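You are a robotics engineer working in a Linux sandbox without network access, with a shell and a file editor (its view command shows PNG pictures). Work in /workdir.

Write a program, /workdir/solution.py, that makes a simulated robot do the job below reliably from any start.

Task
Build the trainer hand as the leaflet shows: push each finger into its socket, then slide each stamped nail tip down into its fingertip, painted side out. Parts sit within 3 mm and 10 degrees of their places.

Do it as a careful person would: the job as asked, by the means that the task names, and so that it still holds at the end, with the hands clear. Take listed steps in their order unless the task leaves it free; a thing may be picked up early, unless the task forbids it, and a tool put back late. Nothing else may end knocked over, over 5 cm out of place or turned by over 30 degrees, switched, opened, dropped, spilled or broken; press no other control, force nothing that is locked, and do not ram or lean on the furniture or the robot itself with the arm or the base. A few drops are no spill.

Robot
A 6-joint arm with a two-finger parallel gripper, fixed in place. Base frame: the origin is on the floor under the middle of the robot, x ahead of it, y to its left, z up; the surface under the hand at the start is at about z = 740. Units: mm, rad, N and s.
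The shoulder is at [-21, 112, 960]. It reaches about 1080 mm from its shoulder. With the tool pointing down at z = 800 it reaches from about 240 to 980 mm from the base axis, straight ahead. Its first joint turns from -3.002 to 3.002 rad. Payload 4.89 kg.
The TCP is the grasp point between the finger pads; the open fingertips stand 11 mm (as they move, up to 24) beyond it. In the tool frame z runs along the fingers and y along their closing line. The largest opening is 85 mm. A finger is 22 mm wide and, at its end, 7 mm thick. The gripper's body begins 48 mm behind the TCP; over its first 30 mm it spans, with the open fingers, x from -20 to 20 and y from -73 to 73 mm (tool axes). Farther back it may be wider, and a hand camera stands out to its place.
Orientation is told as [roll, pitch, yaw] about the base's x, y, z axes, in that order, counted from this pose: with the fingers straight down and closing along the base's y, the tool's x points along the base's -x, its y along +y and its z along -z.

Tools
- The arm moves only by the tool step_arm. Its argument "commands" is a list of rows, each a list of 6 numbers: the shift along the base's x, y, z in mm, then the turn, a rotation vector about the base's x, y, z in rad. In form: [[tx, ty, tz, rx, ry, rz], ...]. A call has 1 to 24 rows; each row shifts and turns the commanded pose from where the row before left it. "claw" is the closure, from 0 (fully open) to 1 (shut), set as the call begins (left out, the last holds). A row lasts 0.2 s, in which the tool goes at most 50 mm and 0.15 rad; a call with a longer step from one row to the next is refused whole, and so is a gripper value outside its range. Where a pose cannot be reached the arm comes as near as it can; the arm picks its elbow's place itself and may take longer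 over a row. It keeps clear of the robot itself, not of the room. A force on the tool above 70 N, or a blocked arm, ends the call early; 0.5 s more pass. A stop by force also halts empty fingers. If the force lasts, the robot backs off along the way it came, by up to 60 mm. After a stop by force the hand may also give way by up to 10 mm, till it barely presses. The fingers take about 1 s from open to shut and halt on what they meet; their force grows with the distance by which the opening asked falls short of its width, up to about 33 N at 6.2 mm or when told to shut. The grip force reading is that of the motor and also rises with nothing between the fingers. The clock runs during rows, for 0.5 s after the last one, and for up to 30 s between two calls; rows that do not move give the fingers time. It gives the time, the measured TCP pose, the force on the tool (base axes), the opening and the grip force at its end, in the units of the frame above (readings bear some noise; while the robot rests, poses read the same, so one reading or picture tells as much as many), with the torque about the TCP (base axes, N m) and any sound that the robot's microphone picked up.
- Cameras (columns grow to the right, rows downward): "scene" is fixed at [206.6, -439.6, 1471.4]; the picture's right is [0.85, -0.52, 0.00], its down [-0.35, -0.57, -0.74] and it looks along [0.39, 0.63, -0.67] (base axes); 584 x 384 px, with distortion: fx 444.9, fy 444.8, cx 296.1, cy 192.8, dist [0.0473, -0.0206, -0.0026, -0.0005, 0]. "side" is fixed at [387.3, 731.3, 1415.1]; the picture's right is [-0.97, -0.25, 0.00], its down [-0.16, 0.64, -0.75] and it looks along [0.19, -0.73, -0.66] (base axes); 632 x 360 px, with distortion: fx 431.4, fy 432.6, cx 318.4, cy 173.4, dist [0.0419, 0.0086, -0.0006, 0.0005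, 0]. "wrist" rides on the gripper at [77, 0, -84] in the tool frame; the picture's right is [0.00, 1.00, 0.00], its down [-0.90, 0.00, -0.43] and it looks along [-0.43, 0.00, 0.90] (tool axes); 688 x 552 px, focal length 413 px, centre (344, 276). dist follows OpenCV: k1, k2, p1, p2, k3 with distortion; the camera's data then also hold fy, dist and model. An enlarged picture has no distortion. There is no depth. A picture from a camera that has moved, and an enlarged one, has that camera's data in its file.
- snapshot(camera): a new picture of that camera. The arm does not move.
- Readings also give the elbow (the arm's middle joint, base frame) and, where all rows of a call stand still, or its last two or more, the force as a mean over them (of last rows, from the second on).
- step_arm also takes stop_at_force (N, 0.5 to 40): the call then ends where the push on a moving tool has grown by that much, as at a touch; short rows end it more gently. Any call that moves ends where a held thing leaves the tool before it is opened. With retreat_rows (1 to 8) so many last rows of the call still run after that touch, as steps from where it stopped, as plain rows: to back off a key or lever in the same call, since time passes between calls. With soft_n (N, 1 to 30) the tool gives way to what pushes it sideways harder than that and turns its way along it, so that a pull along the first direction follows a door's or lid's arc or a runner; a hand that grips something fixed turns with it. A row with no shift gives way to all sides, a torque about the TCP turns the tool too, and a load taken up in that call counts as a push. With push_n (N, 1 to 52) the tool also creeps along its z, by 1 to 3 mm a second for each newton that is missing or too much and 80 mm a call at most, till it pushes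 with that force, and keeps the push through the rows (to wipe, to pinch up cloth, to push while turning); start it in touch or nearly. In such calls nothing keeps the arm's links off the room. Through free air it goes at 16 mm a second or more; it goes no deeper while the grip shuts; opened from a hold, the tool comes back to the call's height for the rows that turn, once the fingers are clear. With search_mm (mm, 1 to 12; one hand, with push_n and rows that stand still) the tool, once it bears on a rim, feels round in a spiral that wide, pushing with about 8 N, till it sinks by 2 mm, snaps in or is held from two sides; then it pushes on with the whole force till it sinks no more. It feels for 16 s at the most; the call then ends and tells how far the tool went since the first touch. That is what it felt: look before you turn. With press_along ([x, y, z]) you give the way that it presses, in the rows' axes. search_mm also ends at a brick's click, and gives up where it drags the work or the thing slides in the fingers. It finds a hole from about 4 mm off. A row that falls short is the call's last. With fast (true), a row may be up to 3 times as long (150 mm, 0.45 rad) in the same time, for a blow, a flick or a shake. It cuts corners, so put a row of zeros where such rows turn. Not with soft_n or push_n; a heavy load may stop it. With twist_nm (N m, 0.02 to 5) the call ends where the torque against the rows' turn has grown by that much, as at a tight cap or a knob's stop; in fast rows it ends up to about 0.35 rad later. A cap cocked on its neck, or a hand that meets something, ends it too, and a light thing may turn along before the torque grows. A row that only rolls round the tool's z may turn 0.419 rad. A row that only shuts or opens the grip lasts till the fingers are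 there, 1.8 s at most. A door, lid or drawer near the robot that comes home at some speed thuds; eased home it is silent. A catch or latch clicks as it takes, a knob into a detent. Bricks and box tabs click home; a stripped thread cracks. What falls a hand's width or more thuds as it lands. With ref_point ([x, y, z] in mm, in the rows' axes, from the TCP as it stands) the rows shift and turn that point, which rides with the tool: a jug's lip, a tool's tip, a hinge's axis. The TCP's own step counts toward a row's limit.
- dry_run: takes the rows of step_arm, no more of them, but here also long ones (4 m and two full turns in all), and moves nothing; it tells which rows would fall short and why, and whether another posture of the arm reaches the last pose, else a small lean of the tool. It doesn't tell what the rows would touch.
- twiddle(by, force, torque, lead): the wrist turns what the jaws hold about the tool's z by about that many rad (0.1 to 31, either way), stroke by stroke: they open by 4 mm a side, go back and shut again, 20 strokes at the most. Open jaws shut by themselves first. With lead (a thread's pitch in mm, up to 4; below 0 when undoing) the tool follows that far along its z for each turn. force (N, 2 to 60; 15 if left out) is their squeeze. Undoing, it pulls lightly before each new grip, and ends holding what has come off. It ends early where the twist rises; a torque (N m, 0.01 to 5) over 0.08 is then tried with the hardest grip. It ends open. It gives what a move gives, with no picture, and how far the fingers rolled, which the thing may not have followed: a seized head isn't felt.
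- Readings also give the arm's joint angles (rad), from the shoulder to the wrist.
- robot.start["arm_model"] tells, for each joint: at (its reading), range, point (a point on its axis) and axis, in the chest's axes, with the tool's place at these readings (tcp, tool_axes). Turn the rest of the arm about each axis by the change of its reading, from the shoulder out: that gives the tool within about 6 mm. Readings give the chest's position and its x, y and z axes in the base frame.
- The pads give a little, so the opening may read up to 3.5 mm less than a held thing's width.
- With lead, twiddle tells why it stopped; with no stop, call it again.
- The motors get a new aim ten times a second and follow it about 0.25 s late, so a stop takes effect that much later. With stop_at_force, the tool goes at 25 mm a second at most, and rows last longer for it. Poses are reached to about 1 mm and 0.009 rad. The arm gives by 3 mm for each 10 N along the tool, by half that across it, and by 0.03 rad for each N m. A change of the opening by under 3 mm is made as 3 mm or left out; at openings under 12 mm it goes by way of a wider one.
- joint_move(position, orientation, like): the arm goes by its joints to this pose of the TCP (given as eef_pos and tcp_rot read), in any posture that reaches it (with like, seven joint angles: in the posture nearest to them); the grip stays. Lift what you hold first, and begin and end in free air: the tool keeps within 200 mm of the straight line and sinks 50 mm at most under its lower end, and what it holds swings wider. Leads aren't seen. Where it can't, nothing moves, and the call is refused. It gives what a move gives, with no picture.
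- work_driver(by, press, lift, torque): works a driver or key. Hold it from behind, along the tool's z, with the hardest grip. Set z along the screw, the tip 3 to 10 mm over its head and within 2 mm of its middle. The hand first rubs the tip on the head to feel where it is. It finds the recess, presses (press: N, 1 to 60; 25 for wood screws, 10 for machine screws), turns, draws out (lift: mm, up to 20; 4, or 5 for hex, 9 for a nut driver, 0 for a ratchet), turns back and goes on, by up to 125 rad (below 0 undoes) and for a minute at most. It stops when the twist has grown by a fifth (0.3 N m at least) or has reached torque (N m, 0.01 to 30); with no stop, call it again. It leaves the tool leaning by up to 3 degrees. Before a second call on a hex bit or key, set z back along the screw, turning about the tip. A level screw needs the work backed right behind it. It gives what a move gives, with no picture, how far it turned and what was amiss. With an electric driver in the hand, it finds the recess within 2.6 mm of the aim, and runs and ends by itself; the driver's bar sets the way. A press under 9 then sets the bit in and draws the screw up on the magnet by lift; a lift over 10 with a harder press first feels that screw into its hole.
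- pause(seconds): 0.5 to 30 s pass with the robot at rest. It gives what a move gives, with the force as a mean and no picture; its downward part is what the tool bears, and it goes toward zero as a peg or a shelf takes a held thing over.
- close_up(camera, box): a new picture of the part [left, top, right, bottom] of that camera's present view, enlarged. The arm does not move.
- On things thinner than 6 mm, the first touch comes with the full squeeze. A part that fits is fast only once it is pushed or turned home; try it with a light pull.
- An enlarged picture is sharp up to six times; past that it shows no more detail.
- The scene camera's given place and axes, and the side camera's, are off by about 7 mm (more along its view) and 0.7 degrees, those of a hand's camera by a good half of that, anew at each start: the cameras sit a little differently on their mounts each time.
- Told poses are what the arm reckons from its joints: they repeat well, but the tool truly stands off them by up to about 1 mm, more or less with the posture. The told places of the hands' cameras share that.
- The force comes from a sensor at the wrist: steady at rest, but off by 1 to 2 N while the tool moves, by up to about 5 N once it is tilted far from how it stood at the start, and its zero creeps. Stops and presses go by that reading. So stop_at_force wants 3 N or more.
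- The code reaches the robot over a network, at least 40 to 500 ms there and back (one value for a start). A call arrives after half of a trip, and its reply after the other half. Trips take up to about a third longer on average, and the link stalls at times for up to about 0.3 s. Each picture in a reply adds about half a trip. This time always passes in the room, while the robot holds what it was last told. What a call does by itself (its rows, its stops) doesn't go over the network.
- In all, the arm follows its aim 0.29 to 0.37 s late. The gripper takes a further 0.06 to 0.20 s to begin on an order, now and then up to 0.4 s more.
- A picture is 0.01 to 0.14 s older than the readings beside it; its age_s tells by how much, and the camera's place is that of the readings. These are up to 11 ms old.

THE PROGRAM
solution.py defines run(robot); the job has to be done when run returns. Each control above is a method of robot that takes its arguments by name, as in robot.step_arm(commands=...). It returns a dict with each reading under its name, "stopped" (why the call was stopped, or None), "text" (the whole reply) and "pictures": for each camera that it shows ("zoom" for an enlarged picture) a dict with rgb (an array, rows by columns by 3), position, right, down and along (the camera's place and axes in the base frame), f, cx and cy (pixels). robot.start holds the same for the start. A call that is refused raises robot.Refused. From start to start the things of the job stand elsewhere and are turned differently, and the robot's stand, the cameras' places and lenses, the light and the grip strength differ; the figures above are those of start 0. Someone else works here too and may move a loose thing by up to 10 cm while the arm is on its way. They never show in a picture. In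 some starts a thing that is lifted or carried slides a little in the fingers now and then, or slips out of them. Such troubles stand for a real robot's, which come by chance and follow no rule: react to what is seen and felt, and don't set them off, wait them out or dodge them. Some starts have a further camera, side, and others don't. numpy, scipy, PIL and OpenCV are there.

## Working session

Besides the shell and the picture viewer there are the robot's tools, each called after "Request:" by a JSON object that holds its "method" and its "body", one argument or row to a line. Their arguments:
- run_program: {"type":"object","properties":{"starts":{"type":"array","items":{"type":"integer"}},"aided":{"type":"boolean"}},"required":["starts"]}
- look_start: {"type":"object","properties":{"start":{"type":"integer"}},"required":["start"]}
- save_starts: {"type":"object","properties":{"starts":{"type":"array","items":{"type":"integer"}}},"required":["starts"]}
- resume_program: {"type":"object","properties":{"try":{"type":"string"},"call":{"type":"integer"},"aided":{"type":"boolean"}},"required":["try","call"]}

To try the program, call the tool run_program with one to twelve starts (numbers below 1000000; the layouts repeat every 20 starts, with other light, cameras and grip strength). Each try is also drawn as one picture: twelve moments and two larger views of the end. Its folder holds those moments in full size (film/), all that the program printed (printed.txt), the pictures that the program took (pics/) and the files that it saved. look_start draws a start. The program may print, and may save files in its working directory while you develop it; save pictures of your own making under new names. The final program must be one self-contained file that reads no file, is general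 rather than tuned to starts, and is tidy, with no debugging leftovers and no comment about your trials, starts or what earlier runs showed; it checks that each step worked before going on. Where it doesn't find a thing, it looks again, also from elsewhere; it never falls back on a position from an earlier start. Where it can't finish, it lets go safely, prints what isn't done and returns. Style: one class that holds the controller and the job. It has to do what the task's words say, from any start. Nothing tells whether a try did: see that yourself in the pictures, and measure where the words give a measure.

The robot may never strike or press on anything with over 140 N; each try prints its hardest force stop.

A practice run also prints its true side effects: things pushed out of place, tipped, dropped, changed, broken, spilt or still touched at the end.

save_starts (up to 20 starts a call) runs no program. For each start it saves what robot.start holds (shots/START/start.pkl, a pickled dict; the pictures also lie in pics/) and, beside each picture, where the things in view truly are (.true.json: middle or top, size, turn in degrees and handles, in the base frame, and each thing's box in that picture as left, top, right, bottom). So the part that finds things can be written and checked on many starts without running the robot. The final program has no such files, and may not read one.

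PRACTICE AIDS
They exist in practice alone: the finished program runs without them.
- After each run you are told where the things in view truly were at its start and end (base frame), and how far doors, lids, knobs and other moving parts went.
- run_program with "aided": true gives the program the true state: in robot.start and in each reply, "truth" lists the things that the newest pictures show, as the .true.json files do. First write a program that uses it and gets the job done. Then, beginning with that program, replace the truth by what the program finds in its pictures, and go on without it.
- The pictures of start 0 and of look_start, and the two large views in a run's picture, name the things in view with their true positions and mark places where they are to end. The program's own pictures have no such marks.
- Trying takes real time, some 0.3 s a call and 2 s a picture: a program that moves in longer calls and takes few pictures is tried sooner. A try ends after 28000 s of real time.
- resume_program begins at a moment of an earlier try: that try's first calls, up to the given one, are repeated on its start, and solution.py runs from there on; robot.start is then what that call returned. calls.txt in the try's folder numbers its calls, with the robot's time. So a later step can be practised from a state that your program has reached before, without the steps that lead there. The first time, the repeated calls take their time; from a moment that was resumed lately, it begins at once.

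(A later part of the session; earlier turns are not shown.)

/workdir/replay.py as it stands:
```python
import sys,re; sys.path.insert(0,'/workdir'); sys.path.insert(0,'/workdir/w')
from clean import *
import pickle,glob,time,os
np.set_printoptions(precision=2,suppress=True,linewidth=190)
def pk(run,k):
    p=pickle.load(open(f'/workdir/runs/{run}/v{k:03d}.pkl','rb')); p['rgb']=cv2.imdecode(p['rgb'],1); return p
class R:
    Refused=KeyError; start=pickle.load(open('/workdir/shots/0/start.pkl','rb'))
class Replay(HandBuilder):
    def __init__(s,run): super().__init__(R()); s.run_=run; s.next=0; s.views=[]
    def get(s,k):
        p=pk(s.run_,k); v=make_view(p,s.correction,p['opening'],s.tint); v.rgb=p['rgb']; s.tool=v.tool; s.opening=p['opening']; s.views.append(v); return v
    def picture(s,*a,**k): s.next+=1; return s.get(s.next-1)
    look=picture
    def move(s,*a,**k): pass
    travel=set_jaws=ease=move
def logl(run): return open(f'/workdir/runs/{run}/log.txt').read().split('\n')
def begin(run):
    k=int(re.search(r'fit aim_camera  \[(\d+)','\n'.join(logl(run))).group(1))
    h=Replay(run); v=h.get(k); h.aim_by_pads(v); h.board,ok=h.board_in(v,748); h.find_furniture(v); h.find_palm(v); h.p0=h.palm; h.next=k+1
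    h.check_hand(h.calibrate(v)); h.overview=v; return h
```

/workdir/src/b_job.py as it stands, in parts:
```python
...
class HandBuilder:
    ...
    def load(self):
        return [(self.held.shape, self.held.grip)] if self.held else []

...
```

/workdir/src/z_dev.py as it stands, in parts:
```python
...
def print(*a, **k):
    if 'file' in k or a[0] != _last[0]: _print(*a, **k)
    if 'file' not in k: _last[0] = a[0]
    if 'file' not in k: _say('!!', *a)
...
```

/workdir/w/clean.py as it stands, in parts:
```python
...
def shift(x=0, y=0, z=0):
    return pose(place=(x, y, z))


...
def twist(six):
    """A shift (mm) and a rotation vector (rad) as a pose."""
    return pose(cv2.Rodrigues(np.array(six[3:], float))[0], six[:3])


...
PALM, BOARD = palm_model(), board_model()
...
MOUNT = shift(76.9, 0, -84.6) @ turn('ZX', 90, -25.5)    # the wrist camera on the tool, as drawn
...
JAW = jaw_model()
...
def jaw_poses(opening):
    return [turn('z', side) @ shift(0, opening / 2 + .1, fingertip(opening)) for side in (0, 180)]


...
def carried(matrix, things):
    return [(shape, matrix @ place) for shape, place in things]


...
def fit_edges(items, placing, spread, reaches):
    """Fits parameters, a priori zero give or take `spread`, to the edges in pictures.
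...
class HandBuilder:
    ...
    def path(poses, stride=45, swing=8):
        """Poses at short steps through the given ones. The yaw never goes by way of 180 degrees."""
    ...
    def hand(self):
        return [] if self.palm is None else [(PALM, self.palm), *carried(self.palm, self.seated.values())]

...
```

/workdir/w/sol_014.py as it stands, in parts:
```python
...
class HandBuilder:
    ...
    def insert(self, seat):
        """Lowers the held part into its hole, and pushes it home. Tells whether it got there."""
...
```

Request:
{"method": "run_program", "body": {
  "starts": [88,89,90,91,92,93,94,95,96,97]
}}

```text
start 88: the program ran to its end; ended at 1664 s after 757 calls; force stops 0; side effects: none; picture: runs/059_start88/film.png
truly, at the start (base frame, mm): trainer long finger middle [725.0, 264.0, 798.0], turned -76.0 degrees; trainer thumb middle [787.0, 259.0, 758.0], turned -61.0 degrees; trainer medium finger middle [725.0, 180.0, 791.0], turned -112.0 degrees; trainer little finger middle [725.0, 138.0, 784.0], turned -82.0 degrees; trainer medium finger middle [725.0, 96.0, 791.0], turned -65.0 degrees; blue swirl nail tip middle [723.0, -131.0, 765.0], turned -90.0 degrees; white snowflake nail tip middle [723.0, -173.0, 765.0], turned -90.0 degrees; blue swirl nail tip middle [723.0, -215.0, 765.0], turned -90.0 degrees; teal penguin nail tip middle [723.0, -257.0, 765.0], turned -90.0 degrees; blue swirl nail tip middle [723.0, -299.0, 765.0], turned -90.0 degrees; trainer palm middle [745.0, -19.0, 798.0], turned -90.0 degrees; blue parts board middle [745.0, -20.0, 752.0], turned -90.0 degrees
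truly, at the end (base frame, mm): trainer long finger middle [748.0, 337.0, 749.0], turned -71.0 degrees; trainer thumb middle [745.0, 44.0, 829.0], turned -89.0 degrees; trainer medium finger middle [746.0, -38.0, 875.0], turned -90.0 degrees; trainer little finger middle [745.0, -64.0, 868.0], turned -90.0 degrees; trainer medium finger middle [745.0, 13.0, 875.0], turned -90.0 degrees; blue swirl nail tip middle [740.0, 13.0, 920.0], turned -90.0 degrees; white snowflake nail tip middle [740.0, -38.0, 920.0], turned -90.0 degrees; blue swirl nail tip middle [740.0, -64.0, 906.0], turned -91.0 degrees; teal penguin nail tip middle [740.0, 44.0, 862.0], turned -89.0 degrees; blue swirl nail tip middle [723.0, -299.0, 765.0], turned -90.0 degrees; trainer palm middle [745.0, -19.0, 798.0], turned -90.0 degrees; blue parts board middle [745.0, -20.0, 752.0], turned -90.0 degrees
DROP medium [ -1.  34. 108.]
Setback: slip
Setback: the arm did not get there (stopped in row 3: the held thing left the tool; the commanded pose is now the measured one)
Setback: the thumb does not go into the rack
DROP long f [-21. 285. 156.]
Setback: slip
Setback: no long finger is to be seen
Not done: the long finger (middle)
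Not done: the blue swirl nail tip (middle)
clock 1663.9 real 1987 cpu 203 pictures 281

start 89: the program ran to its end; ended at 704 s after 336 calls; force stops 0; side effects: none; picture: runs/059_start89/film.png
truly, at the start (base frame, mm): trainer long finger middle [625.0, 264.0, 798.0], turned -76.0 degrees; trainer thumb middle [580.0, 194.0, 758.0], turned 171.0 degrees; trainer medium finger middle [625.0, 180.0, 791.0], turned -112.0 degrees; trainer little finger middle [625.0, 138.0, 784.0], turned -82.0 degrees; trainer medium finger middle [625.0, 96.0, 791.0], turned -65.0 degrees; blue swirl nail tip middle [623.0, -131.0, 765.0], turned -90.0 degrees; white snowflake nail tip middle [623.0, -173.0, 765.0], turned -90.0 degrees; blue swirl nail tip middle [623.0, -215.0, 765.0], turned -90.0 degrees; teal penguin nail tip middle [623.0, -257.0, 765.0], turned -90.0 degrees; blue swirl nail tip middle [623.0, -299.0, 765.0], turned -90.0 degrees; trainer palm middle [645.0, -19.0, 798.0], turned -90.0 degrees; blue parts board middle [645.0, -20.0, 752.0], turned -90.0 degrees
truly, at the end (base frame, mm): trainer long finger middle [646.0, -12.0, 882.0], turned -90.0 degrees; trainer thumb middle [645.0, 44.0, 829.0], turned -90.0 degrees; trainer medium finger middle [646.0, -38.0, 875.0], turned -90.0 degrees; trainer little finger middle [646.0, -63.0, 868.0], turned -90.0 degrees; trainer medium finger middle [646.0, 14.0, 875.0], turned -90.0 degrees; blue swirl nail tip middle [640.0, 13.0, 920.0], turned -90.0 degrees; white snowflake nail tip middle [640.0, -38.0, 920.0], turned -90.0 degrees; blue swirl nail tip middle [640.0, -12.0, 934.0], turned -90.0 degrees; teal penguin nail tip middle [640.0, 44.0, 862.0], turned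 -90.0 degrees; blue swirl nail tip middle [640.0, -64.0, 906.0], turned -89.0 degrees; trainer palm middle [645.0, -19.0, 798.0], turned -90.0 degrees; blue parts board middle [645.0, -20.0, 752.0], turned -90.0 degrees
DROP thumb [-69. 184.  55.]
Setback: slip
DROP white  [ -22. -153.   35.]
clock 704.1 real 1014 cpu 49 pictures 63

start 90: the program ran to its end; ended at 691 s after 334 calls; force stops 0; side effects: none; picture: runs/059_start90/film.png
truly, at the start (base frame, mm): trainer long finger middle [575.0, 364.0, 798.0], turned -76.0 degrees; trainer thumb middle [655.0, 324.0, 758.0], turned 160.0 degrees; trainer medium finger middle [575.0, 280.0, 791.0], turned -112.0 degrees; trainer little finger middle [575.0, 238.0, 784.0], turned -82.0 degrees; trainer medium finger middle [575.0, 196.0, 791.0], turned -65.0 degrees; blue swirl nail tip middle [573.0, -31.0, 765.0], turned -90.0 degrees; white snowflake nail tip middle [573.0, -73.0, 765.0], turned -90.0 degrees; blue swirl nail tip middle [573.0, -115.0, 765.0], turned -90.0 degrees; teal penguin nail tip middle [573.0, -157.0, 765.0], turned -90.0 degrees; blue swirl nail tip middle [573.0, -199.0, 765.0], turned -90.0 degrees; trainer palm middle [595.0, 81.0, 798.0], turned -90.0 degrees
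truly, at the end (base frame, mm): trainer long finger middle [575.0, 364.0, 798.0], turned -77.0 degrees; trainer thumb middle [575.0, 322.0, 779.0], turned 91.0 degrees; trainer medium finger middle [575.0, 280.0, 791.0], turned -112.0 degrees; trainer little finger middle [575.0, 238.0, 784.0], turned -82.0 degrees; trainer medium finger middle [594.0, 113.0, 875.0], turned -90.0 degrees; blue swirl nail tip middle [573.0, -115.0, 765.0], turned -90.0 degrees; teal penguin nail tip middle [573.0, -157.0, 765.0], turned -90.0 degrees; blue swirl nail tip middle [573.0, -199.0, 765.0], turned -90.0 degrees; trainer palm middle [595.0, 81.0, 798.0], turned -90.0 degrees; blue parts board middle [595.0, 80.0, 752.0], turned -90.0 degrees
Setback: the board is no longer where it was
DROP thumb [-182.   61.   47.]
Setback: slip
Setback: the board is no longer where it was
Not done: the thumb (thumb)
Not done: the long finger (middle)
Not done: the medium finger (ring)
Not done: the little finger (little)
Not done: the blue swirl nail tip (index)
Not done: the teal penguin nail tip (thumb)
Not done: the blue swirl nail tip (middle)
Not done: the white snowflake nail tip (ring)
Not done: the blue swirl nail tip (little)
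clock 691.1 real 1050 cpu 68 pictures 90

start 91: the program ran to its end; ended at 646 s after 339 calls; force stops 0; side effects: none; picture: runs/059_start91/film.png
truly, at the start (base frame, mm): trainer long finger middle [525.0, 414.0, 798.0], turned -76.0 degrees; trainer thumb middle [563.0, 485.0, 750.0], turned -106.0 degrees; trainer medium finger middle [525.0, 330.0, 791.0], turned -112.0 degrees; trainer little finger middle [525.0, 288.0, 784.0], turned -82.0 degrees; trainer medium finger middle [525.0, 246.0, 791.0], turned -65.0 degrees; blue swirl nail tip middle [523.0, 19.0, 765.0], turned -90.0 degrees; white snowflake nail tip middle [523.0, -23.0, 765.0], turned -90.0 degrees; blue swirl nail tip middle [523.0, -65.0, 765.0], turned -90.0 degrees; teal penguin nail tip middle [523.0, -107.0, 765.0], turned -90.0 degrees; blue swirl nail tip middle [523.0, -149.0, 765.0], turned -90.0 degrees; trainer palm middle [545.0, 131.0, 798.0], turned -90.0 degrees; blue parts board middle [545.0, 130.0, 752.0], turned -90.0 degrees
truly, at the end (base frame, mm): trainer long finger middle [546.0, 138.0, 882.0], turned -90.0 degrees; trainer thumb middle [545.0, 194.0, 829.0], turned -90.0 degrees; trainer medium finger middle [546.0, 112.0, 875.0], turned -90.0 degrees; trainer little finger middle [545.0, 86.0, 868.0], turned -90.0 degrees; trainer medium finger middle [545.0, 163.0, 875.0], turned -90.0 degrees; blue swirl nail tip middle [540.0, 163.0, 920.0], turned -90.0 degrees; white snowflake nail tip middle [540.0, 112.0, 920.0], turned -90.0 degrees; blue swirl nail tip middle [540.0, 138.0, 934.0], turned -91.0 degrees; teal penguin nail tip middle [540.0, 194.0, 862.0], turned -90.0 degrees; blue swirl nail tip middle [540.0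, 86.0, 906.0], turned -90.0 degrees; trainer palm middle [545.0, 131.0, 798.0], turned -90.0 degrees; blue parts board middle [545.0, 130.0, 752.0], turned -90.0 degrees; trainer hand leaflet middle [812.0, 131.0, 873.0], turned -75.0 degrees
DROP medium [-20. 117.  37.]
Setback: slip
DROP teal p [ -23. -237.   35.]
clock 646.5 real 920 cpu 48 pictures 66

start 92: the program ran to its end; ended at 619 s after 297 calls; force stops 0; side effects: none; picture: runs/059_start92/film.png
truly, at the start (base frame, mm): trainer long finger middle [625.0, 414.0, 798.0], turned -76.0 degrees; trainer thumb middle [704.0, 422.0, 758.0], turned 146.0 degrees; trainer medium finger middle [625.0, 330.0, 791.0], turned -112.0 degrees; trainer little finger middle [625.0, 288.0, 784.0], turned -82.0 degrees; trainer medium finger middle [625.0, 246.0, 791.0], turned -65.0 degrees; blue swirl nail tip middle [623.0, 19.0, 765.0], turned -90.0 degrees; white snowflake nail tip middle [623.0, -23.0, 765.0], turned -90.0 degrees; blue swirl nail tip middle [623.0, -65.0, 765.0], turned -90.0 degrees; teal penguin nail tip middle [623.0, -107.0, 765.0], turned -90.0 degrees; blue swirl nail tip middle [623.0, -149.0, 765.0], turned -90.0 degrees; trainer palm middle [645.0, 131.0, 798.0], turned -90.0 degrees; blue parts board middle [645.0, 130.0, 752.0], turned -90.0 degrees
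truly, at the end (base frame, mm): trainer long finger middle [645.0, 137.0, 882.0], turned -90.0 degrees; trainer thumb middle [645.0, 194.0, 829.0], turned -90.0 degrees; trainer medium finger middle [645.0, 112.0, 875.0], turned -90.0 degrees; trainer little finger middle [646.0, 86.0, 868.0], turned -90.0 degrees; trainer medium finger middle [645.0, 163.0, 875.0], turned -90.0 degrees; blue swirl nail tip middle [640.0, 163.0, 920.0], turned -90.0 degrees; white snowflake nail tip middle [639.0, 112.0, 920.0], turned -90.0 degrees; blue swirl nail tip middle [640.0, 137.0, 934.0], turned -90.0 degrees; teal penguin nail tip middle [639.0, 194.0, 862.0], turned -90.0 degrees; blue swirl nail tip middle [640.0, 86.0, 906.0], turned -90.0 degrees; trainer palm middle [645.0, 131.0, 798.0], turned -90.0 degrees; blue parts board middle [645.0, 130.0, 752.0], turned -90.0 degrees; trainer hand leaflet middle [928.0, 160.0, 873.0], turned -95.0 degrees
DROP blue s [ -5.  32. 195.]
Setback: slip
DROP blue s [ -5.   7. 191.]
clock 618.9 real 873 cpu 45 pictures 55

start 93: the program ran to its end; ended at 772 s after 392 calls; force stops 0; side effects: none; picture: runs/059_start93/film.png
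truly, at the start (base frame, mm): trainer long finger middle [725.0, 264.0, 798.0], turned -76.0 degrees; trainer thumb middle [681.0, 184.0, 758.0], turned 28.0 degrees; trainer medium finger middle [725.0, 180.0, 791.0], turned -112.0 degrees; trainer little finger middle [725.0, 138.0, 784.0], turned -82.0 degrees; trainer medium finger middle [725.0, 96.0, 791.0], turned -65.0 degrees; blue swirl nail tip middle [723.0, -131.0, 765.0], turned -90.0 degrees; white snowflake nail tip middle [723.0, -173.0, 765.0], turned -90.0 degrees; blue swirl nail tip middle [723.0, -215.0, 765.0], turned -90.0 degrees; teal penguin nail tip middle [723.0, -257.0, 765.0], turned -90.0 degrees; blue swirl nail tip middle [723.0, -299.0, 765.0], turned -90.0 degrees; trainer palm middle [745.0, -19.0, 798.0], turned -90.0 degrees; blue parts board middle [745.0, -20.0, 752.0], turned -90.0 degrees
truly, at the end (base frame, mm): trainer long finger middle [745.0, -12.0, 882.0], turned -90.0 degrees; trainer thumb middle [746.0, 44.0, 829.0], turned -89.0 degrees; trainer medium finger middle [746.0, -38.0, 875.0], turned -90.0 degrees; trainer little finger middle [746.0, -63.0, 868.0], turned -90.0 degrees; trainer medium finger middle [745.0, 14.0, 875.0], turned -90.0 degrees; blue swirl nail tip middle [740.0, 14.0, 920.0], turned -90.0 degrees; white snowflake nail tip middle [740.0, -38.0, 920.0], turned -90.0 degrees; blue swirl nail tip middle [740.0, -12.0, 934.0], turned -90.0 degrees; teal penguin nail tip middle [740.0, 44.0, 862.0], turned -89.0 degrees; blue swirl nail tip middle [740.0, -64.0, 906.0], turned -89.0 degrees; trainer palm middle [745.0, -19.0, 798.0], turned -90.0 degrees; blue parts board middle [745.0, -20.0, 752.0], turned -90.0 degrees; trainer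 hand leaflet middle [1018.0, -84.0, 873.0], turned -101.0 degrees
DROP thumb [-21. 242.  37.]
Setback: slip
DROP teal p [ -20. -194.  212.]
clock 771.6 real 1140 cpu 55 pictures 71

start 94: the program ran to its end; ended at 585 s after 314 calls; force stops 0; side effects: none; picture: runs/059_start94/film.png
truly, at the start (base frame, mm): trainer long finger middle [575.0, 364.0, 798.0], turned -76.0 degrees; trainer thumb middle [503.0, 297.0, 750.0], turned 0.0 degrees; trainer medium finger middle [575.0, 280.0, 791.0], turned -112.0 degrees; trainer little finger middle [575.0, 238.0, 784.0], turned -82.0 degrees; trainer medium finger middle [575.0, 196.0, 791.0], turned -65.0 degrees; blue swirl nail tip middle [573.0, -31.0, 765.0], turned -90.0 degrees; white snowflake nail tip middle [573.0, -73.0, 765.0], turned -90.0 degrees; blue swirl nail tip middle [573.0, -115.0, 765.0], turned -90.0 degrees; teal penguin nail tip middle [573.0, -157.0, 765.0], turned -90.0 degrees; blue swirl nail tip middle [573.0, -199.0, 765.0], turned -90.0 degrees; trainer palm middle [595.0, 81.0, 798.0], turned -90.0 degrees; blue parts board middle [595.0, 80.0, 752.0], turned -90.0 degrees; trainer hand leaflet middle [882.0, 101.0, 873.0], turned -81.0 degrees
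truly, at the end (base frame, mm): trainer long finger middle [595.0, 88.0, 882.0], turned -90.0 degrees; trainer thumb middle [595.0, 144.0, 829.0], turned -90.0 degrees; trainer medium finger middle [595.0, 62.0, 875.0], turned -91.0 degrees; trainer little finger middle [596.0, 37.0, 868.0], turned -90.0 degrees; trainer medium finger middle [595.0, 114.0, 875.0], turned -90.0 degrees; blue swirl nail tip middle [590.0, 113.0, 920.0], turned -90.0 degrees; white snowflake nail tip middle [590.0, 62.0, 920.0], turned -90.0 degrees; blue swirl nail tip middle [590.0, 88.0, 934.0], turned -91.0 degrees; teal penguin nail tip middle [589.0, 144.0, 862.0], turned -91.0 degrees; blue swirl nail tip middle [591.0, 37.0, 906.0], turned -90.0 degrees; trainer palm middle [595.0, 81.0, 798.0], turned -90.0 degrees; blue parts board middle [595.0, 80.0, 752.0], turned -90.0 degrees; trainer hand leaflet middle [882.0, 101.0, 873.0], turned -81.0 degrees
DROP thumb [-20. 242.  37.]
Setback: slip
DROP medium [  0. -18. 136.]
clock 585.2 real 829 cpu 37 pictures 59

start 95: the program ran to its end; ended at 652 s after 326 calls; force stops 0; side effects: none; picture: runs/059_start95/film.png
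truly, at the start (base frame, mm): trainer long finger middle [625.0, 364.0, 798.0], turned -76.0 degrees; trainer thumb middle [670.0, 335.0, 758.0], turned -155.0 degrees; trainer medium finger middle [625.0, 280.0, 791.0], turned -112.0 degrees; trainer little finger middle [625.0, 238.0, 784.0], turned -82.0 degrees; trainer medium finger middle [625.0, 196.0, 791.0], turned -65.0 degrees; blue swirl nail tip middle [623.0, -31.0, 765.0], turned -90.0 degrees; white snowflake nail tip middle [623.0, -73.0, 765.0], turned -90.0 degrees; blue swirl nail tip middle [623.0, -115.0, 765.0], turned -90.0 degrees; teal penguin nail tip middle [623.0, -157.0, 765.0], turned -90.0 degrees; blue swirl nail tip middle [623.0, -199.0, 765.0], turned -90.0 degrees; trainer palm middle [645.0, 81.0, 798.0], turned -90.0 degrees; blue parts board middle [645.0, 80.0, 752.0], turned -90.0 degrees
truly, at the end (base frame, mm): trainer long finger middle [645.0, 87.0, 882.0], turned -90.0 degrees; trainer thumb middle [646.0, 144.0, 829.0], turned -90.0 degrees; trainer medium finger middle [646.0, 62.0, 875.0], turned -89.0 degrees; trainer little finger middle [645.0, 37.0, 868.0], turned -90.0 degrees; trainer medium finger middle [645.0, 114.0, 875.0], turned -90.0 degrees; blue swirl nail tip middle [640.0, 114.0, 920.0], turned -90.0 degrees; white snowflake nail tip middle [640.0, 62.0, 920.0], turned -89.0 degrees; blue swirl nail tip middle [640.0, 88.0, 934.0], turned -90.0 degrees; teal penguin nail tip middle [640.0, 144.0, 862.0], turned -90.0 degrees; blue swirl nail tip middle [640.0, 37.0, 906.0], turned -91.0 degrees; trainer palm middle [645.0, 81.0, 798.0], turned -90.0 degrees; blue parts board middle [645.0, 80.0, 752.0], turned -90.0 degrees
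DROP medium [  1. -17. 210.]
Setback: slip
DROP blue s [ -22. -111.   35.]
Setback: the blue swirl nail tip slipped out of the jaws
clock 651.5 real 971 cpu 45 pictures 61

start 96: the program ran to its end; ended at 679 s after 328 calls; force stops 0; side effects: none; picture: runs/059_start96/film.png
truly, at the start (base frame, mm): trainer long finger middle [625.0, 364.0, 798.0], turned -76.0 degrees; trainer thumb middle [690.0, 320.0, 758.0], turned 27.0 degrees; trainer medium finger middle [625.0, 280.0, 791.0], turned -112.0 degrees; trainer little finger middle [625.0, 238.0, 784.0], turned -82.0 degrees; trainer medium finger middle [625.0, 196.0, 791.0], turned -65.0 degrees; blue swirl nail tip middle [623.0, -31.0, 765.0], turned -90.0 degrees; white snowflake nail tip middle [623.0, -73.0, 765.0], turned -90.0 degrees; blue swirl nail tip middle [623.0, -115.0, 765.0], turned -90.0 degrees; teal penguin nail tip middle [623.0, -157.0, 765.0], turned -90.0 degrees; blue swirl nail tip middle [623.0, -199.0, 765.0], turned -90.0 degrees
truly, at the end (base frame, mm): trainer long finger middle [645.0, 88.0, 882.0], turned -90.0 degrees; trainer thumb middle [646.0, 145.0, 829.0], turned -90.0 degrees; trainer medium finger middle [646.0, 63.0, 875.0], turned -90.0 degrees; trainer little finger middle [645.0, 37.0, 868.0], turned -90.0 degrees; trainer medium finger middle [645.0, 114.0, 875.0], turned -91.0 degrees; blue swirl nail tip middle [640.0, 114.0, 920.0], turned -91.0 degrees; white snowflake nail tip middle [640.0, 62.0, 920.0], turned -90.0 degrees; blue swirl nail tip middle [640.0, 88.0, 934.0], turned -91.0 degrees; teal penguin nail tip middle [640.0, 145.0, 862.0], turned -91.0 degrees; blue swirl nail tip middle [640.0,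 36.0, 906.0], turned -90.0 degrees; trainer palm middle [645.0, 81.0, 798.0], turned -90.0 degrees; blue parts board middle [645.0, 80.0, 752.0], turned -90.0 degrees
DROP thumb [-21. 116.  35.]
Setback: slip
Setback: the blue swirl nail tip slipped out of the jaws
DROP teal p [ -22. -237.   36.]
Setback: slip
clock 678.9 real 952 cpu 46 pictures 62

start 97: the program ran to its end; ended at 2970 s after 1626 calls; force stops 1, the hardest at 83 N; side effects: none; picture: runs/059_start97/film.png
truly, at the start (base frame, mm): trainer long finger middle [575.0, 314.0, 798.0], turned -76.0 degrees; trainer thumb middle [617.0, 336.0, 758.0], turned -137.0 degrees; trainer medium finger middle [575.0, 230.0, 791.0], turned -112.0 degrees; trainer little finger middle [575.0, 188.0, 784.0], turned -82.0 degrees; trainer medium finger middle [575.0, 146.0, 791.0], turned -65.0 degrees; blue swirl nail tip middle [573.0, -81.0, 765.0], turned -90.0 degrees; white snowflake nail tip middle [573.0, -123.0, 765.0], turned -90.0 degrees; blue swirl nail tip middle [573.0, -165.0, 765.0], turned -90.0 degrees; teal penguin nail tip middle [573.0, -207.0, 765.0], turned -90.0 degrees; blue swirl nail tip middle [573.0, -249.0, 765.0], turned -90.0 degrees; trainer palm middle [595.0, 31.0, 798.0], turned -90.0 degrees; blue parts board middle [595.0, 30.0, 752.0], turned -90.0 degrees; trainer hand leaflet middle [888.0, 5.0, 873.0], turned -83.0 degrees
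truly, at the end (base frame, mm): trainer long finger middle [594.0, 321.0, 802.0], turned -69.0 degrees; trainer thumb middle [421.0, 90.0, 771.0], turned -90.0 degrees; trainer medium finger middle [595.0, 12.0, 875.0], turned -90.0 degrees; trainer little finger middle [596.0, -14.0, 868.0], turned -90.0 degrees; trainer medium finger middle [595.0, 63.0, 875.0], turned -90.0 degrees; blue swirl nail tip middle [590.0, 63.0, 920.0], turned -90.0 degrees; white snowflake nail tip middle [589.0, 12.0, 920.0], turned -90.0 degrees; blue swirl nail tip middle [590.0, -14.0, 906.0], turned -90.0 degrees; teal penguin nail tip middle [573.0, -207.0, 765.0], turned -90.0 degrees; blue swirl nail tip middle [573.0, -249.0, 765.0], turned -90.0 degrees; trainer palm middle [595.0, 31.0, 798.0], turned -90.0 degrees; blue parts board middle [595.0, 30.0, 752.0], turned -90.0 degrees
Setback: the thumb slipped out of the jaws
Setback: something is in the way
Setback: the thumb slipped out of the jaws
Setback: no thumb is to be seen
Setback: no long finger is to be seen
DROP blue s [ -23. -111.   36.]
Setback: slip
Setback: the arm did not get there (stopped in row 12: the force on the tool passed its limit at 83 N (the readings are from after the stop); the commanded pose is now the measured one)
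Setback: the arm did not get there (stopped in row 3: the held thing left the tool; the commanded pose is now the measured one)
DROP medium [  87. -146.   54.]
Setback: slip
Not done: the thumb (thumb)
Not done: the long finger (middle)
Not done: the teal penguin nail tip (thumb)
Not done: the blue swirl nail tip (middle)
clock 2969.5 real 3458 cpu 563 pictures 675
```

```bash
cd /workdir; grep '!!\|survey \|fit rack\|STOP\|DONE\|aim_camera\|fit calibrate\|board_in' runs/059_start90/log.txt | cut -c1-200 | head -44
```

```text
[4]    fit board_in  [0] [ 0.21  0.06  2.07 -0.03] 0.7 741
[21]    fit calibrate  [1, 2, 3] [-1.2  -0.17  3.    0.07] 0.41 -88
[24]    fit aim_camera  [0, 1, 2, 3, 4] [-0.03  0.72 -0.62  0.27 -0.02 -0.05 -0.21 -0.32 -1.01 -0.02] 0.65 432
[24]    fit aim_camera  [0, 1, 2, 3, 4] [-0.1   0.08 -0.05  0.02  0.03 -0.04 -0.01  0.09 -0.03  0.05] 0.65 426
[24]    fit calibrate  [0, 1, 2, 3] [-0.91 -0.23  0.34  0.  ] 0.64 783
[41] survey [594.26  79.83 744.19] 0.0 [594.27  75.02 744.79] 0.1 [('thumb', [64.0, 252.0, 10.0], 69, 0, 1.0)] missing []
[82] == DONE index medium finger
[115]    fit rack  [15] [ 0.11 -0.13  0.01] 0.03 -195
[115] !! Setback: the board is no longer where it was
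[122]    fit board_in  [16] [0.57 0.11 0.05] 0.69 706
[136]    fit rack  [18] [ 0.02 -0.3  -0.03] 0.03 -202
[136] !! Setback: the board is no longer where it was
[143]    fit board_in  [19] [0.5  0.14 0.02] 0.67 656
[158]    fit rack  [21] [0.17 1.44 0.22] 0.1 -172
[158] !! Setback: the board is no longer where it was
[164]    fit board_in  [22] [0.37 0.27 0.03] 0.68 680
[190]    fit board_in  [24] [0.63 0.27 0.03] 0.69 700
[210] survey [593.01  79.74 744.19] 0.1 [594.35  74.96 744.41] 0.1 [('thumb', [-139.0, 60.0, 2.0], 1, 0, 1.0)] missing []
[275]    fit rack  [35] [0.01 0.43 0.05] 0.04 -198
[275] !! Setback: the board is no longer where it was
[282]    fit board_in  [36] [ 0.7   0.03 -0.05] 0.7 741
[296]    fit rack  [38] [-0.02  0.43  0.04] 0.04 -200
[296] !! Setback: the board is no longer where it was
[303]    fit board_in  [39] [0.78 0.12 0.01] 0.68 669
[317]    fit rack  [41] [0.02 1.18 0.13] 0.09 -179
[317] !! Setback: the board is no longer where it was
[324]    fit board_in  [42] [0.42 0.17 0.04] 0.68 682
[350]    fit board_in  [44] [ 0.71  0.08 -0.04] 0.69 698
[370] survey [593.06  79.81 744.19] 0.1 [594.22  74.87 744.28] 0.1 [('thumb', [-143.0, 60.0, 2.0], -1, 0, 1.0)] missing []
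[391] !! DROP thumb [-181.92   61.28   46.68]
[391] !! Setback: slip
[395]    fit board_in  [52] [ 0.43  0.05 -0.01] 0.7 741
[415] survey [593.2   79.67 744.19] 0.1 [594.17  74.96 744.27] 0.2 [('thumb', [-132.0, 60.0, 2.0], -4, 0, 1.0)] missing []
[480]    fit rack  [63] [0.09 0.59 0.08] 0.05 -193
[480] !! Setback: the board is no longer where it was
[487]    fit board_in  [64] [0.55 0.15 0.03] 0.7 725
[501]    fit rack  [66] [0.13 1.29 0.17] 0.09 -170
[501] !! Setback: the board is no longer where it was
[508]    fit board_in  [67] [ 0.63  0.03 -0.02] 0.69 711
[522]    fit rack  [69] [0.06 1.2  0.13] 0.09 -178
[522] !! Setback: the board is no longer where it was
[529]    fit board_in  [70] [ 0.85  0.04 -0.  ] 0.68 689
[555]    fit board_in  [72] [0.34 0.15 0.02] 0.7 727
[575] survey [592.78  79.79 744.19] 0.1 [594.49  75.29 744.29] 0.1 [('thumb', [-136.0, 60.0, 2.0], 0, -1, 1.0)] missing []
```

```bash
cd /workdir; grep '!!\|survey \|STOP\|DONE\|grasped\|sweep\|insert\|  grip' runs/059_start97/log.txt | cut -c1-210 | head -36; echo; grep '!!\|survey \|STOP\|DONE\|grasped\|sweep\|insert\|  grip' runs/059_start88/log.txt | cut -c1-210 | head -34
```

```text
[38] survey [593.63  29.61 747.74] 0.2 [593.74  24.74 747.89] 0.2 [('thumb', [18.0, 312.0, 10.0], 133, 1, 1.0)] missing []
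[53] grasped medium finger 17.2 17.0 [-0.17  0.36  0.44]
[57]    grip  [ 0.02 -0.07  0.02  0.05 -0.34 -0.07]
[69] insert True [593.74  63.2  831.89] [ 0.23 -0.31  0.17]
[78] == DONE index medium finger
[100] grasped thumb 61.6 62 [-0.27 -0.17 -0.86]
[140] grasped thumb 22.4 23.0 [ 0.27 -0.61 -0.08]
[146] STOP stopped in row 14: the held thing left the tool; the commanded pose is now the measured on [520.6  261.97 887.12] 0.0 [-0.1, 0.3, 0.3]
[146] !! Setback: the thumb slipped out of the jaws
[240] survey [593.19  29.89 747.74] 0.1 [593.65  24.93 747.69] 0.1 [('thumb', [-46.0, 263.0, 22.0], -140, -47, -0.7)] missing ['long f']
[260] grasped thumb 22.4 23.0 [ 0.56 -0.22 -0.33]
[302] grasped thumb 22.4 23.0 [ 0.14 -0.22 -0.24]
[309]    grip  [-0.34 -0.02  0.02  0.    0.07 -0.06]
[312] EASE STOP [555.66 312.29 837.24] [ 0.69 -0.01 -0.72] [-0.72  0.01 -0.69] 22.4 [-4.6, -0.6, 1.4] [-0.16, 0.26, -0.12] [0.464, 0.574, 0.0, 2.236, 3.515, 1.895, 0.361] room 25
[313] !! Setback: something is in the way
[334]    grip  [-0.1  -0.03  0.12 -0.02  0.1   0.01]
[337] EASE STOP [557.26 312.98 832.74] [ 0.69 -0.01 -0.72] [-0.72  0.01 -0.69] 22.4 [-3.1, -0.7, 0.9] [-0.13, 0.13, -0.09] [0.464, 0.585, 0.0, 2.229, 3.517, 1.895, 0.358] room 25
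[339] !! Setback: something is in the way
[359]    grip  [-0.1   0.01 -0.01 -0.01  0.24 -0.01]
[362] EASE STOP [556.96 312.37 829.24] [ 0.69 -0.01 -0.72] [-0.72  0.01 -0.69] 22.4 [-0.8, 0.6, 1.4] [-0.14, 0.18, -0.13] [0.464, 0.599, 0.0, 2.231, 3.538, 1.895, 0.353] room 25
[364] !! Setback: something is in the way
[376] STOP stopped in row 2: the held thing left the tool; the commanded pose is now the measured one [443.56  89.37 993.04] 0.0 [-0.8, 0.3, 0.5]
[376] !! Setback: the thumb slipped out of the jaws
[481] survey [593.57  30.17 747.74] 0.1 [593.77  24.68 747.76] 0.0 [] missing ['long f', 'thumb']
[481] !! Setback: no thumb is to be seen
[596] survey [593.64  29.74 747.74] 0.1 [593.83  24.84 747.74] 0.1 [] missing ['long f', 'thumb']
[596] !! Setback: no thumb is to be seen
[712] survey [593.57  29.84 747.74] 0.1 [593.96  24.82 747.7 ] 0.1 [] missing ['long f', 'thumb']
[712] !! Setback: no thumb is to be seen
[825] survey [593.5   29.64 747.74] 0.1 [594.1   25.2  747.76] 0.1 [] missing ['long f', 'thumb']
[825] !! Setback: no thumb is to be seen
[936] survey [593.72  30.14 747.74] 0.1 [594.02  24.8  747.71] 0.1 [] missing ['long f', 'thumb']
[936] !! Setback: no thumb is to be seen
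[1048] survey [593.48  30.09 747.74] 0.1 [593.86  24.99 747.83] 0.1 [] missing ['long f', 'thumb']
[1048] !! Setback: no thumb is to be seen
[1161] survey [593.66  29.73 747.74] 0.1 [593.88  25.06 747.76] 0.1 [] missing ['long f', 'thumb']

[51] survey [745.55 -19.8  748.86] -0.1 [745.34 -24.24 748.84] -0.1 [('thumb', [34.0, 276.0, 10.0], -152, 1, 1.0)] missing []
[66] grasped medium finger 17.3 17.0 [-0.9  -0.49 -0.61]
[71]    grip  [-0.13 -0.13 -0.17 -0.12 -0.07 -0.12]
[85] !! DROP medium finger [ -0.51  33.89 107.51]
[85] !! Setback: slip
[86] STOP stopped in row 3: the held thing left the tool; the commanded pose is now the measured one [ 744.72   12.69 1025.13] 0.0 [0.0, 0.0, -0.1]
[86] !! Setback: the arm did not get there (stopped in row 3: the held thing left the tool; the commanded pose is now the measured one)
[116] survey [745.66 -20.47 748.86] -0.1 [745.51 -24.49 748.64] -0.1 [('thumb', [34.0, 277.0, 11.0], -152, 2, 1.0)] missing []
[134] grasped thumb 22.8 23.0 [-0.21  0.47 -0.95]
[184] grasped thumb 22.4 23.0 [ 0.17 -0.28  0.26]
[194]    grip  [-0.36  0.06  0.78 -0.02 -0.19  0.11]
[226] insert False [726.54  95.59 748.66] [ 0.82  2.3  19.13]
[226] !! Setback: the thumb does not go into the rack
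[248]    grip  [-0.17  0.05  0.23 -0.02 -0.18  0.11]
[261] insert True [726.22 223.26 748.88] [-0.35  0.37  0.67]
[290] survey [745.8  -20.3  748.86] -0.1 [745.35 -24.35 748.9 ] 0.4 [] missing []
[312] grasped thumb 19.6 20 [ 0.17 -0.23 -0.17]
[326]    grip  [-0.52 -0.03  0.11  0.03 -0.36 -0.36]
[340] insert True [745.26  44.27 798.96] [-0.06  0.25 -0.16]
[347] == DONE thumb thumb
[366] grasped long finger 17.3 17.0 [ 0.18 -0.27 -0.18]
[373] !! DROP long finger [-21.08 284.81 155.66]
[373] !! Setback: slip
[493] survey [745.72 -20.31 748.86] -0.1 [745.45 -24.55 748.62] -0.1 [] missing ['long f']
[493] !! Setback: no long finger is to be seen
[616] survey [745.58 -20.41 748.86] -0.1 [745.58 -24.48 748.65] -0.1 [] missing ['long f']
[616] !! Setback: no long finger is to be seen
[742] survey [745.62 -20.2  748.86] -0.1 [745.42 -24.3  748.64] -0.1 [] missing ['long f']
[742] !! Setback: no long finger is to be seen
[867] survey [745.58 -20.51 748.86] -0.1 [745.21 -24.47 748.57] -0.1 [] missing ['long f']
[867] !! Setback: no long finger is to be seen
[989] survey [745.62 -20.19 748.86] -0.1 [745.47 -24.47 748.7 ] -0.1 [] missing ['long f']
[989] !! Setback: no long finger is to be seen
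[1113] survey [745.73 -20.3  748.86] -0.1 [745.59 -24.58 748.48] -0.1 [] missing ['long f']
```

```bash
cd /workdir; head -24 runs/059_start90/log.txt | cut -c1-170; python - <<'E'
import cv2,numpy as np
from replay import *
print(pk('059_start90',5)['m']*[1,1,1,57,57,57])
ims=[cv2.imread(f'/workdir/runs/059_start90/o{k:03d}.jpg') for k in (0,4,3,15)]
cv2.imwrite('/workdir/w/m.png',np.vstack([np.hstack(ims[:2]),np.hstack(ims[2:])]))
E
grep -h 'survey \[' runs/0[345]*/log.txt | awk '{print $5}' | tr -d ']' | sort -n | uniq | awk '{printf "%s ", $1}'
```

```text
[4] picture 0 look [ 598.59   50.24 1149.51]
[4]    best aim_by_pads  [-2.46  3.86 -9.07] 0.75 [ 0. -0.  1.] 67
[4]    fit board_in  [0] [ 0.21  0.06  2.07 -0.03] 0.7 741
[10] picture 1 look [594.48  51.28 958.31]
[17] picture 2 look [596.07 122.51 957.9 ]
[21] picture 3 look [ 544.26   85.51 1023.23]
[21]    fit calibrate  [1, 2, 3] [-1.2  -0.17  3.    0.07] 0.41 -88
[24] picture 4 calibrate [ 544.25   85.53 1023.23]
[24]    fit aim_camera  [0, 1, 2, 3, 4] [-0.03  0.72 -0.62  0.27 -0.02 -0.05 -0.21 -0.32 -1.01 -0.02] 0.65 432
[24]    fit aim_camera  [0, 1, 2, 3, 4] [-0.1   0.08 -0.05  0.02  0.03 -0.04 -0.01  0.09 -0.03  0.05] 0.65 426
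[24]    fit calibrate  [0, 1, 2, 3] [-0.91 -0.23  0.34  0.  ] 0.64 783
[28] picture 5 look [ 434.8  -115.65  924.41]
[28]    best fit_in_hole blue swirl nail tip [572.39 -30.9  742.12] 0.88 [ 0.   -0.01  1.  ] 18
[28]    best fit_in_hole blue swirl nail tip [572.46 -73.03 742.88] 0.58 [ 0.   -0.01  1.  ] 6
[28]    best fit_in_hole blue swirl nail tip [572.46 -73.03 742.88] 0.58 [ 0.   -0.01  1.  ] 6
[28]    white stand 5 0.56 [572.46 -73.03 742.88]
[28]    best fit_in_hole blue swirl nail tip [ 572.43 -114.94  742.15] 0.87 [-0.   -0.01  1.  ] 17
[28]    best fit_in_hole blue swirl nail tip [ 572.45 -156.92  742.25] 0.72 [-0. -0.  1.] 11
[28]    best fit_in_hole blue swirl nail tip [ 572.4  -198.85  742.78] 0.86 [ 0.01 -0.    1.  ] 18
[32] picture 6 look [501.03 279.78 964.94]
[34] picture 7 look [621.11 279.67 974.41]
[34]    fit standing_finger medium finger [6, 7] [ 0.01 -0.02 -0.   -0.02] 0.68 67
[34]    fit standing_finger little finger [6, 7] [-0.08  0.08  0.15  0.34] 0.6 43
[34]    fit standing_finger medium finger [6, 7] [0.   0.01 0.01 0.14] 0.68 71
[-2.58  4.66 -9.74  0.28 -0.01 -0.  ]
744.19 747.09 747.4 747.42 747.45 747.53 747.54 747.71 747.73 747.74 747.79 747.8 747.81 747.82 747.83 747.9 747.91 747.92 747.94 747.95 747.99 748.01 748.03 748.06 748.07 748.08 748.09 748.11 748.16 748.2 748.22 748.25 748.33 748.36 748.37 748.45 748.54 748.63 748.71 748.86 749.38 
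```

View /workdir/w/m.png

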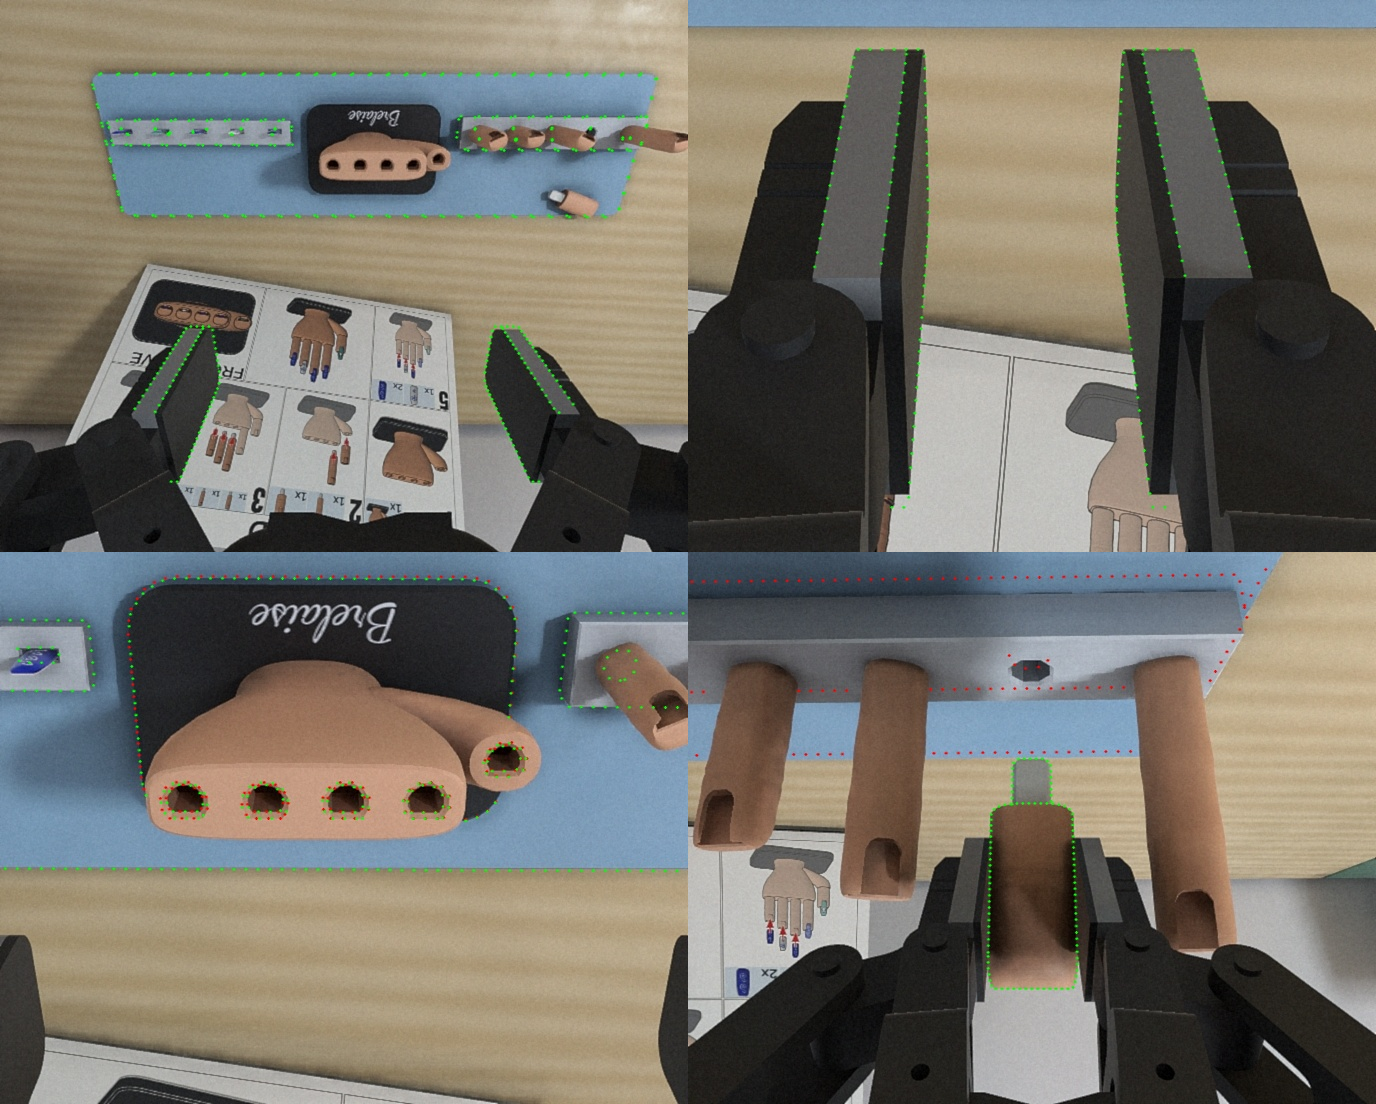

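```bash
cd /workdir; python - <<'E'
from replay import *
for r in ('059_start90','059_start89','059_start94'):
    for k in (0,4):
        p=pk(r,k); print(r,{a:b for a,b in p.items() if a not in('rgb','right','down','along','position','m','tint')},p['rgb'].shape)
import collections
c=collections.Counter()
for d in sorted(glob.glob('/workdir/runs/0[3-5]*/v000.pkl')):
    p=pickle.load(open(d,'rb')); c[(round(p['f'],1),p['cx'],p['cy'],'dist' in p)]+=1
print(c)
E
grep -h -m1 'fit board_in' runs/0[45]*/log.txt | head -0; for r in runs/059_start*; do grep -m2 'fit calibrate\|aim_by_pads' $r/log.txt | cut -c1-100 | tr '\n' ' '; echo; done
```

```text
059_start90 {'f': 413.0, 'cx': 344.0, 'cy': 276.0, 'age_s': 0.047, 'opening': 85.1} (552, 688, 3)
059_start90 {'f': 1386.6, 'cx': 309.2, 'cy': -54.4, 'age_s': 0.042, 'opening': 19.3} (552, 688, 3)
059_start89 {'f': 413.0, 'cx': 344.0, 'cy': 276.0, 'age_s': 0.094, 'opening': 85.3} (552, 688, 3)
059_start89 {'f': 920.6, 'cx': 332.5, 'cy': 234.5, 'age_s': 0.105, 'opening': 85.3} (552, 688, 3)
059_start94 {'f': 413.0, 'cx': 344.0, 'cy': 276.0, 'age_s': 0.107, 'opening': 85.0} (552, 688, 3)
059_start94 {'f': 1062.9, 'cx': 316.1, 'cy': -112.1, 'age_s': 0.111, 'opening': 19.6} (552, 688, 3)
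Counter({(413.0, 344.0, 276.0, False): 68})
[4]    best aim_by_pads  [-3.8  -0.76 10.14] 0.77 [0. 0. 1.] 78 [8]    best aim_by_pads  [-3.85 -0.78 10.14] 0.75 [ 0. -0.  1.] 73 
[4]    best aim_by_pads  [-3.54 -1.58  0.21] 0.74 [-0.  0.  1.] 69 [7]    best aim_by_pads  [-3.51 -1.67  0.2 ] 0.73 [-0.  0.  1.] 65 
[4]    best aim_by_pads  [-2.46  3.86 -9.07] 0.75 [ 0. -0.  1.] 67 [21]    fit calibrate  [1, 2, 3] [-1.2  -0.17  3.    0.07] 0.41 -88 
[4]    best aim_by_pads  [-3.14 -1.54 -1.3 ] 0.74 [0.01 0.   1.  ] 67 [7]    best aim_by_pads  [-3.2  -1.64 -1.1 ] 0.74 [0. 0. 1.] 69 
[4]    best aim_by_pads  [-2.18  1.33  0.64] 0.76 [-0.  0.  1.] 72 [7]    best aim_by_pads  [-2.34  1.42  0.56] 0.72 [-0.  0.  1.] 63 
[3]    best aim_by_pads  [1.69 0.65 3.34] 0.72 [0. 0. 1.] 64 [6]    best aim_by_pads  [1.55 0.44 3.58] 0.74 [-0.  0.  1.] 70 
[3]    best aim_by_pads  [-2.16 -2.9  12.47] 0.75 [-0.  0.  1.] 75 [19]    fit calibrate  [1, 2, 3] [ 0.12  0.31  0.07 -0.  ] 0.64 438 
[3]    best aim_by_pads  [0.64 5.11 7.36] 0.72 [-0.01  0.    1.  ] 62 [20]    fit calibrate  [1, 2, 3] [-0.    0.75  1.29  0.07] 0.36 -244 
[5]    best aim_by_pads  [1.03 3.36 7.83] 0.69 [-0.  0.  1.] 57 [22]    fit calibrate  [1, 2, 3] [-1.18  0.43  2.33  0.07] 0.5 107 
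[3]    best aim_by_pads  [ 0.41 -2.09 -4.63] 0.76 [0. 0. 1.] 73 [19]    fit calibrate  [1, 2, 3] [-0.41  1.18  1.61 -0.03] 0.54 217 
```

```bash
cd /workdir; grep 'pushed\|insert\|feel\|grasped' runs/059_start90/log.txt | head -8 | sed 's/stopped in row.*tool got/STOP/' | cut -c1-170; cat > w/t52.py <<'E'
import sys; sys.path.insert(0,'/workdir')
from replay import *
import clean
def joint(run):
    h=begin(run); vs=h.views; over,palmv,pads=vs[0],vs[1:4],vs[4]
    f0=[v.focal for v in vs]; out=[]
    for sc in np.arange(-.03,.031,.01):
        for v,f in zip(vs,f0): v.focal=f*(1+sc)
        jaws=[(v,j) for v in (over,pads) for j in jaw_poses(v.opening)]
        items=[(v,JAW,[]) for v,_ in jaws]+[(v,PALM,carried(inv(v.pose),v.hand)) for v in palmv]+[(v,BOARD,carried(inv(v.pose),v.hand+h.hand())) for v in [over,*palmv]]
        C=h.correction@shift(z=-110*sc); P=shift(z=-170*sc)@h.palm; B=shift(z=-200*sc)@h.board
        for reaches in [(6,3,1.5),(3,1.5,1),(2,1,.5,.5)]:
            def placing(x):
                c=C@twist(x[:6]); p=P@twist([*x[6:9],0,0,x[9]]); b=B@twist([*x[10:12],x[8],0,0,x[12]])
                return [inv(MOUNT@c)@j for _,j in jaws]+[inv(v.told@c)@p for v in palmv]+[inv(v.told@c)@b for v in [over,*palmv]]
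            r=fit_edges(items,placing,[1]*3+[.005]*3+[1,1,1,.01,1,1,.003],reaches); x=r.values
            C=C@twist(x[:6]); P=P@twist([*x[6:9],0,0,x[9]]); B=B@twist([*x[10:12],x[8],0,0,x[12]])
        out.append(f'{sc:+.2f}: {r.match:.3f} z {P[2,3]:.1f} c {C[2,3]:.1f}')
    print(run,round(h.board[2,3],1),' | '.join(out),flush=True)
for r in sys.argv[1:]: joint(r)
E
python w/t52.py 059_start90 059_start95 059_start88 & python w/t52.py 059_start94 059_start96 059_start97; wait
```

```text
[54]    feel 5 None [575.75 196.39 828.72] [-0.1, -0.1, 1.0] 28.3 foot 
[56] grasped medium finger 17.1 17.0 [1.   1.25 0.06]
[72]    feel 6 STOP [594.73 113.64 912.43] [2.1, 0.2, 0.8] 17.1 foot [594.84 113.3  827.71]
[72] insert True [594.18 112.63 828.6 ] [ 0.67  0.67 -0.89]
[75]    feel 8 STOP [594.43 113.44 912.43] [0.4, 0.2, 1.0] 17.1 foot [594.8  113.35 827.71]
[75] pushed [ 0.62  0.72 -0.89]
[103]    feel 5 None [661.45 338.57 768.73] [0.5, -0.3, -1.9] 33.9 foot 
[105] grasped thumb 22.7 23.0 [-0.36 -1.81 -0.36]
059_start90 744.2 -0.03: 0.626 z 749.0 c -5.6 | -0.02: 0.661 z 747.5 c -7.0 | -0.01: 0.678 z 746.3 c -8.4 | +0.00: 0.661 z 745.1 c -9.8 | +0.01: 0.608 z 743.6 c -10.9 | +0.02: 0.570 z 741.8 c -12.2 | +0.03: 0.546 z 741.2 c -13.8
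059_start94 747.8 -0.03: 0.593 z 752.6 c 15.7 | -0.02: 0.656 z 751.2 c 14.6 | -0.01: 0.714 z 749.7 c 13.5 | +0.00: 0.729 z 748.3 c 12.4 | +0.01: 0.696 z 746.9 c 11.2 | +0.02: 0.653 z 745.5 c 10.0 | +0.03: 0.607 z 744.1 c 8.9
059_start95 748.3 -0.03: 0.582 z 752.5 c 11.1 | -0.02: 0.649 z 750.8 c 10.3 | -0.01: 0.701 z 749.5 c 9.0 | +0.00: 0.718 z 748.5 c 7.6 | +0.01: 0.690 z 747.2 c 6.4 | +0.02: 0.632 z 745.8 c 5.3 | +0.03: 0.580 z 744.6 c 4.2
059_start96 748.7 -0.03: 0.560 z 752.3 c 11.3 | -0.02: 0.608 z 750.5 c 11.0 | -0.01: 0.664 z 749.4 c 9.7 | +0.00: 0.695 z 748.4 c 8.2 | +0.01: 0.677 z 747.3 c 6.8 | +0.02: 0.633 z 746.0 c 5.6 | +0.03: 0.575 z 744.7 c 4.4
059_start97 747.7 -0.03: 0.578 z 751.9 c -0.6 | -0.02: 0.621 z 750.3 c -1.6 | -0.01: 0.684 z 749.2 c -3.2 | +0.00: 0.715 z 748.0 c -4.7 | +0.01: 0.702 z 746.9 c -6.1 | +0.02: 0.648 z 745.3 c -7.5 | +0.03: 0.598 z 744.3 c -8.7
059_start88 748.9 -0.03: 0.596 z 752.6 c 13.5 | -0.02: 0.655 z 751.3 c 12.4 | -0.01: 0.711 z 749.9 c 11.3 | +0.00: 0.727 z 748.8 c 10.1 | +0.01: 0.705 z 747.6 c 8.8 | +0.02: 0.646 z 746.2 c 7.7 | +0.03: 0.592 z 745.0 c 6.6
```

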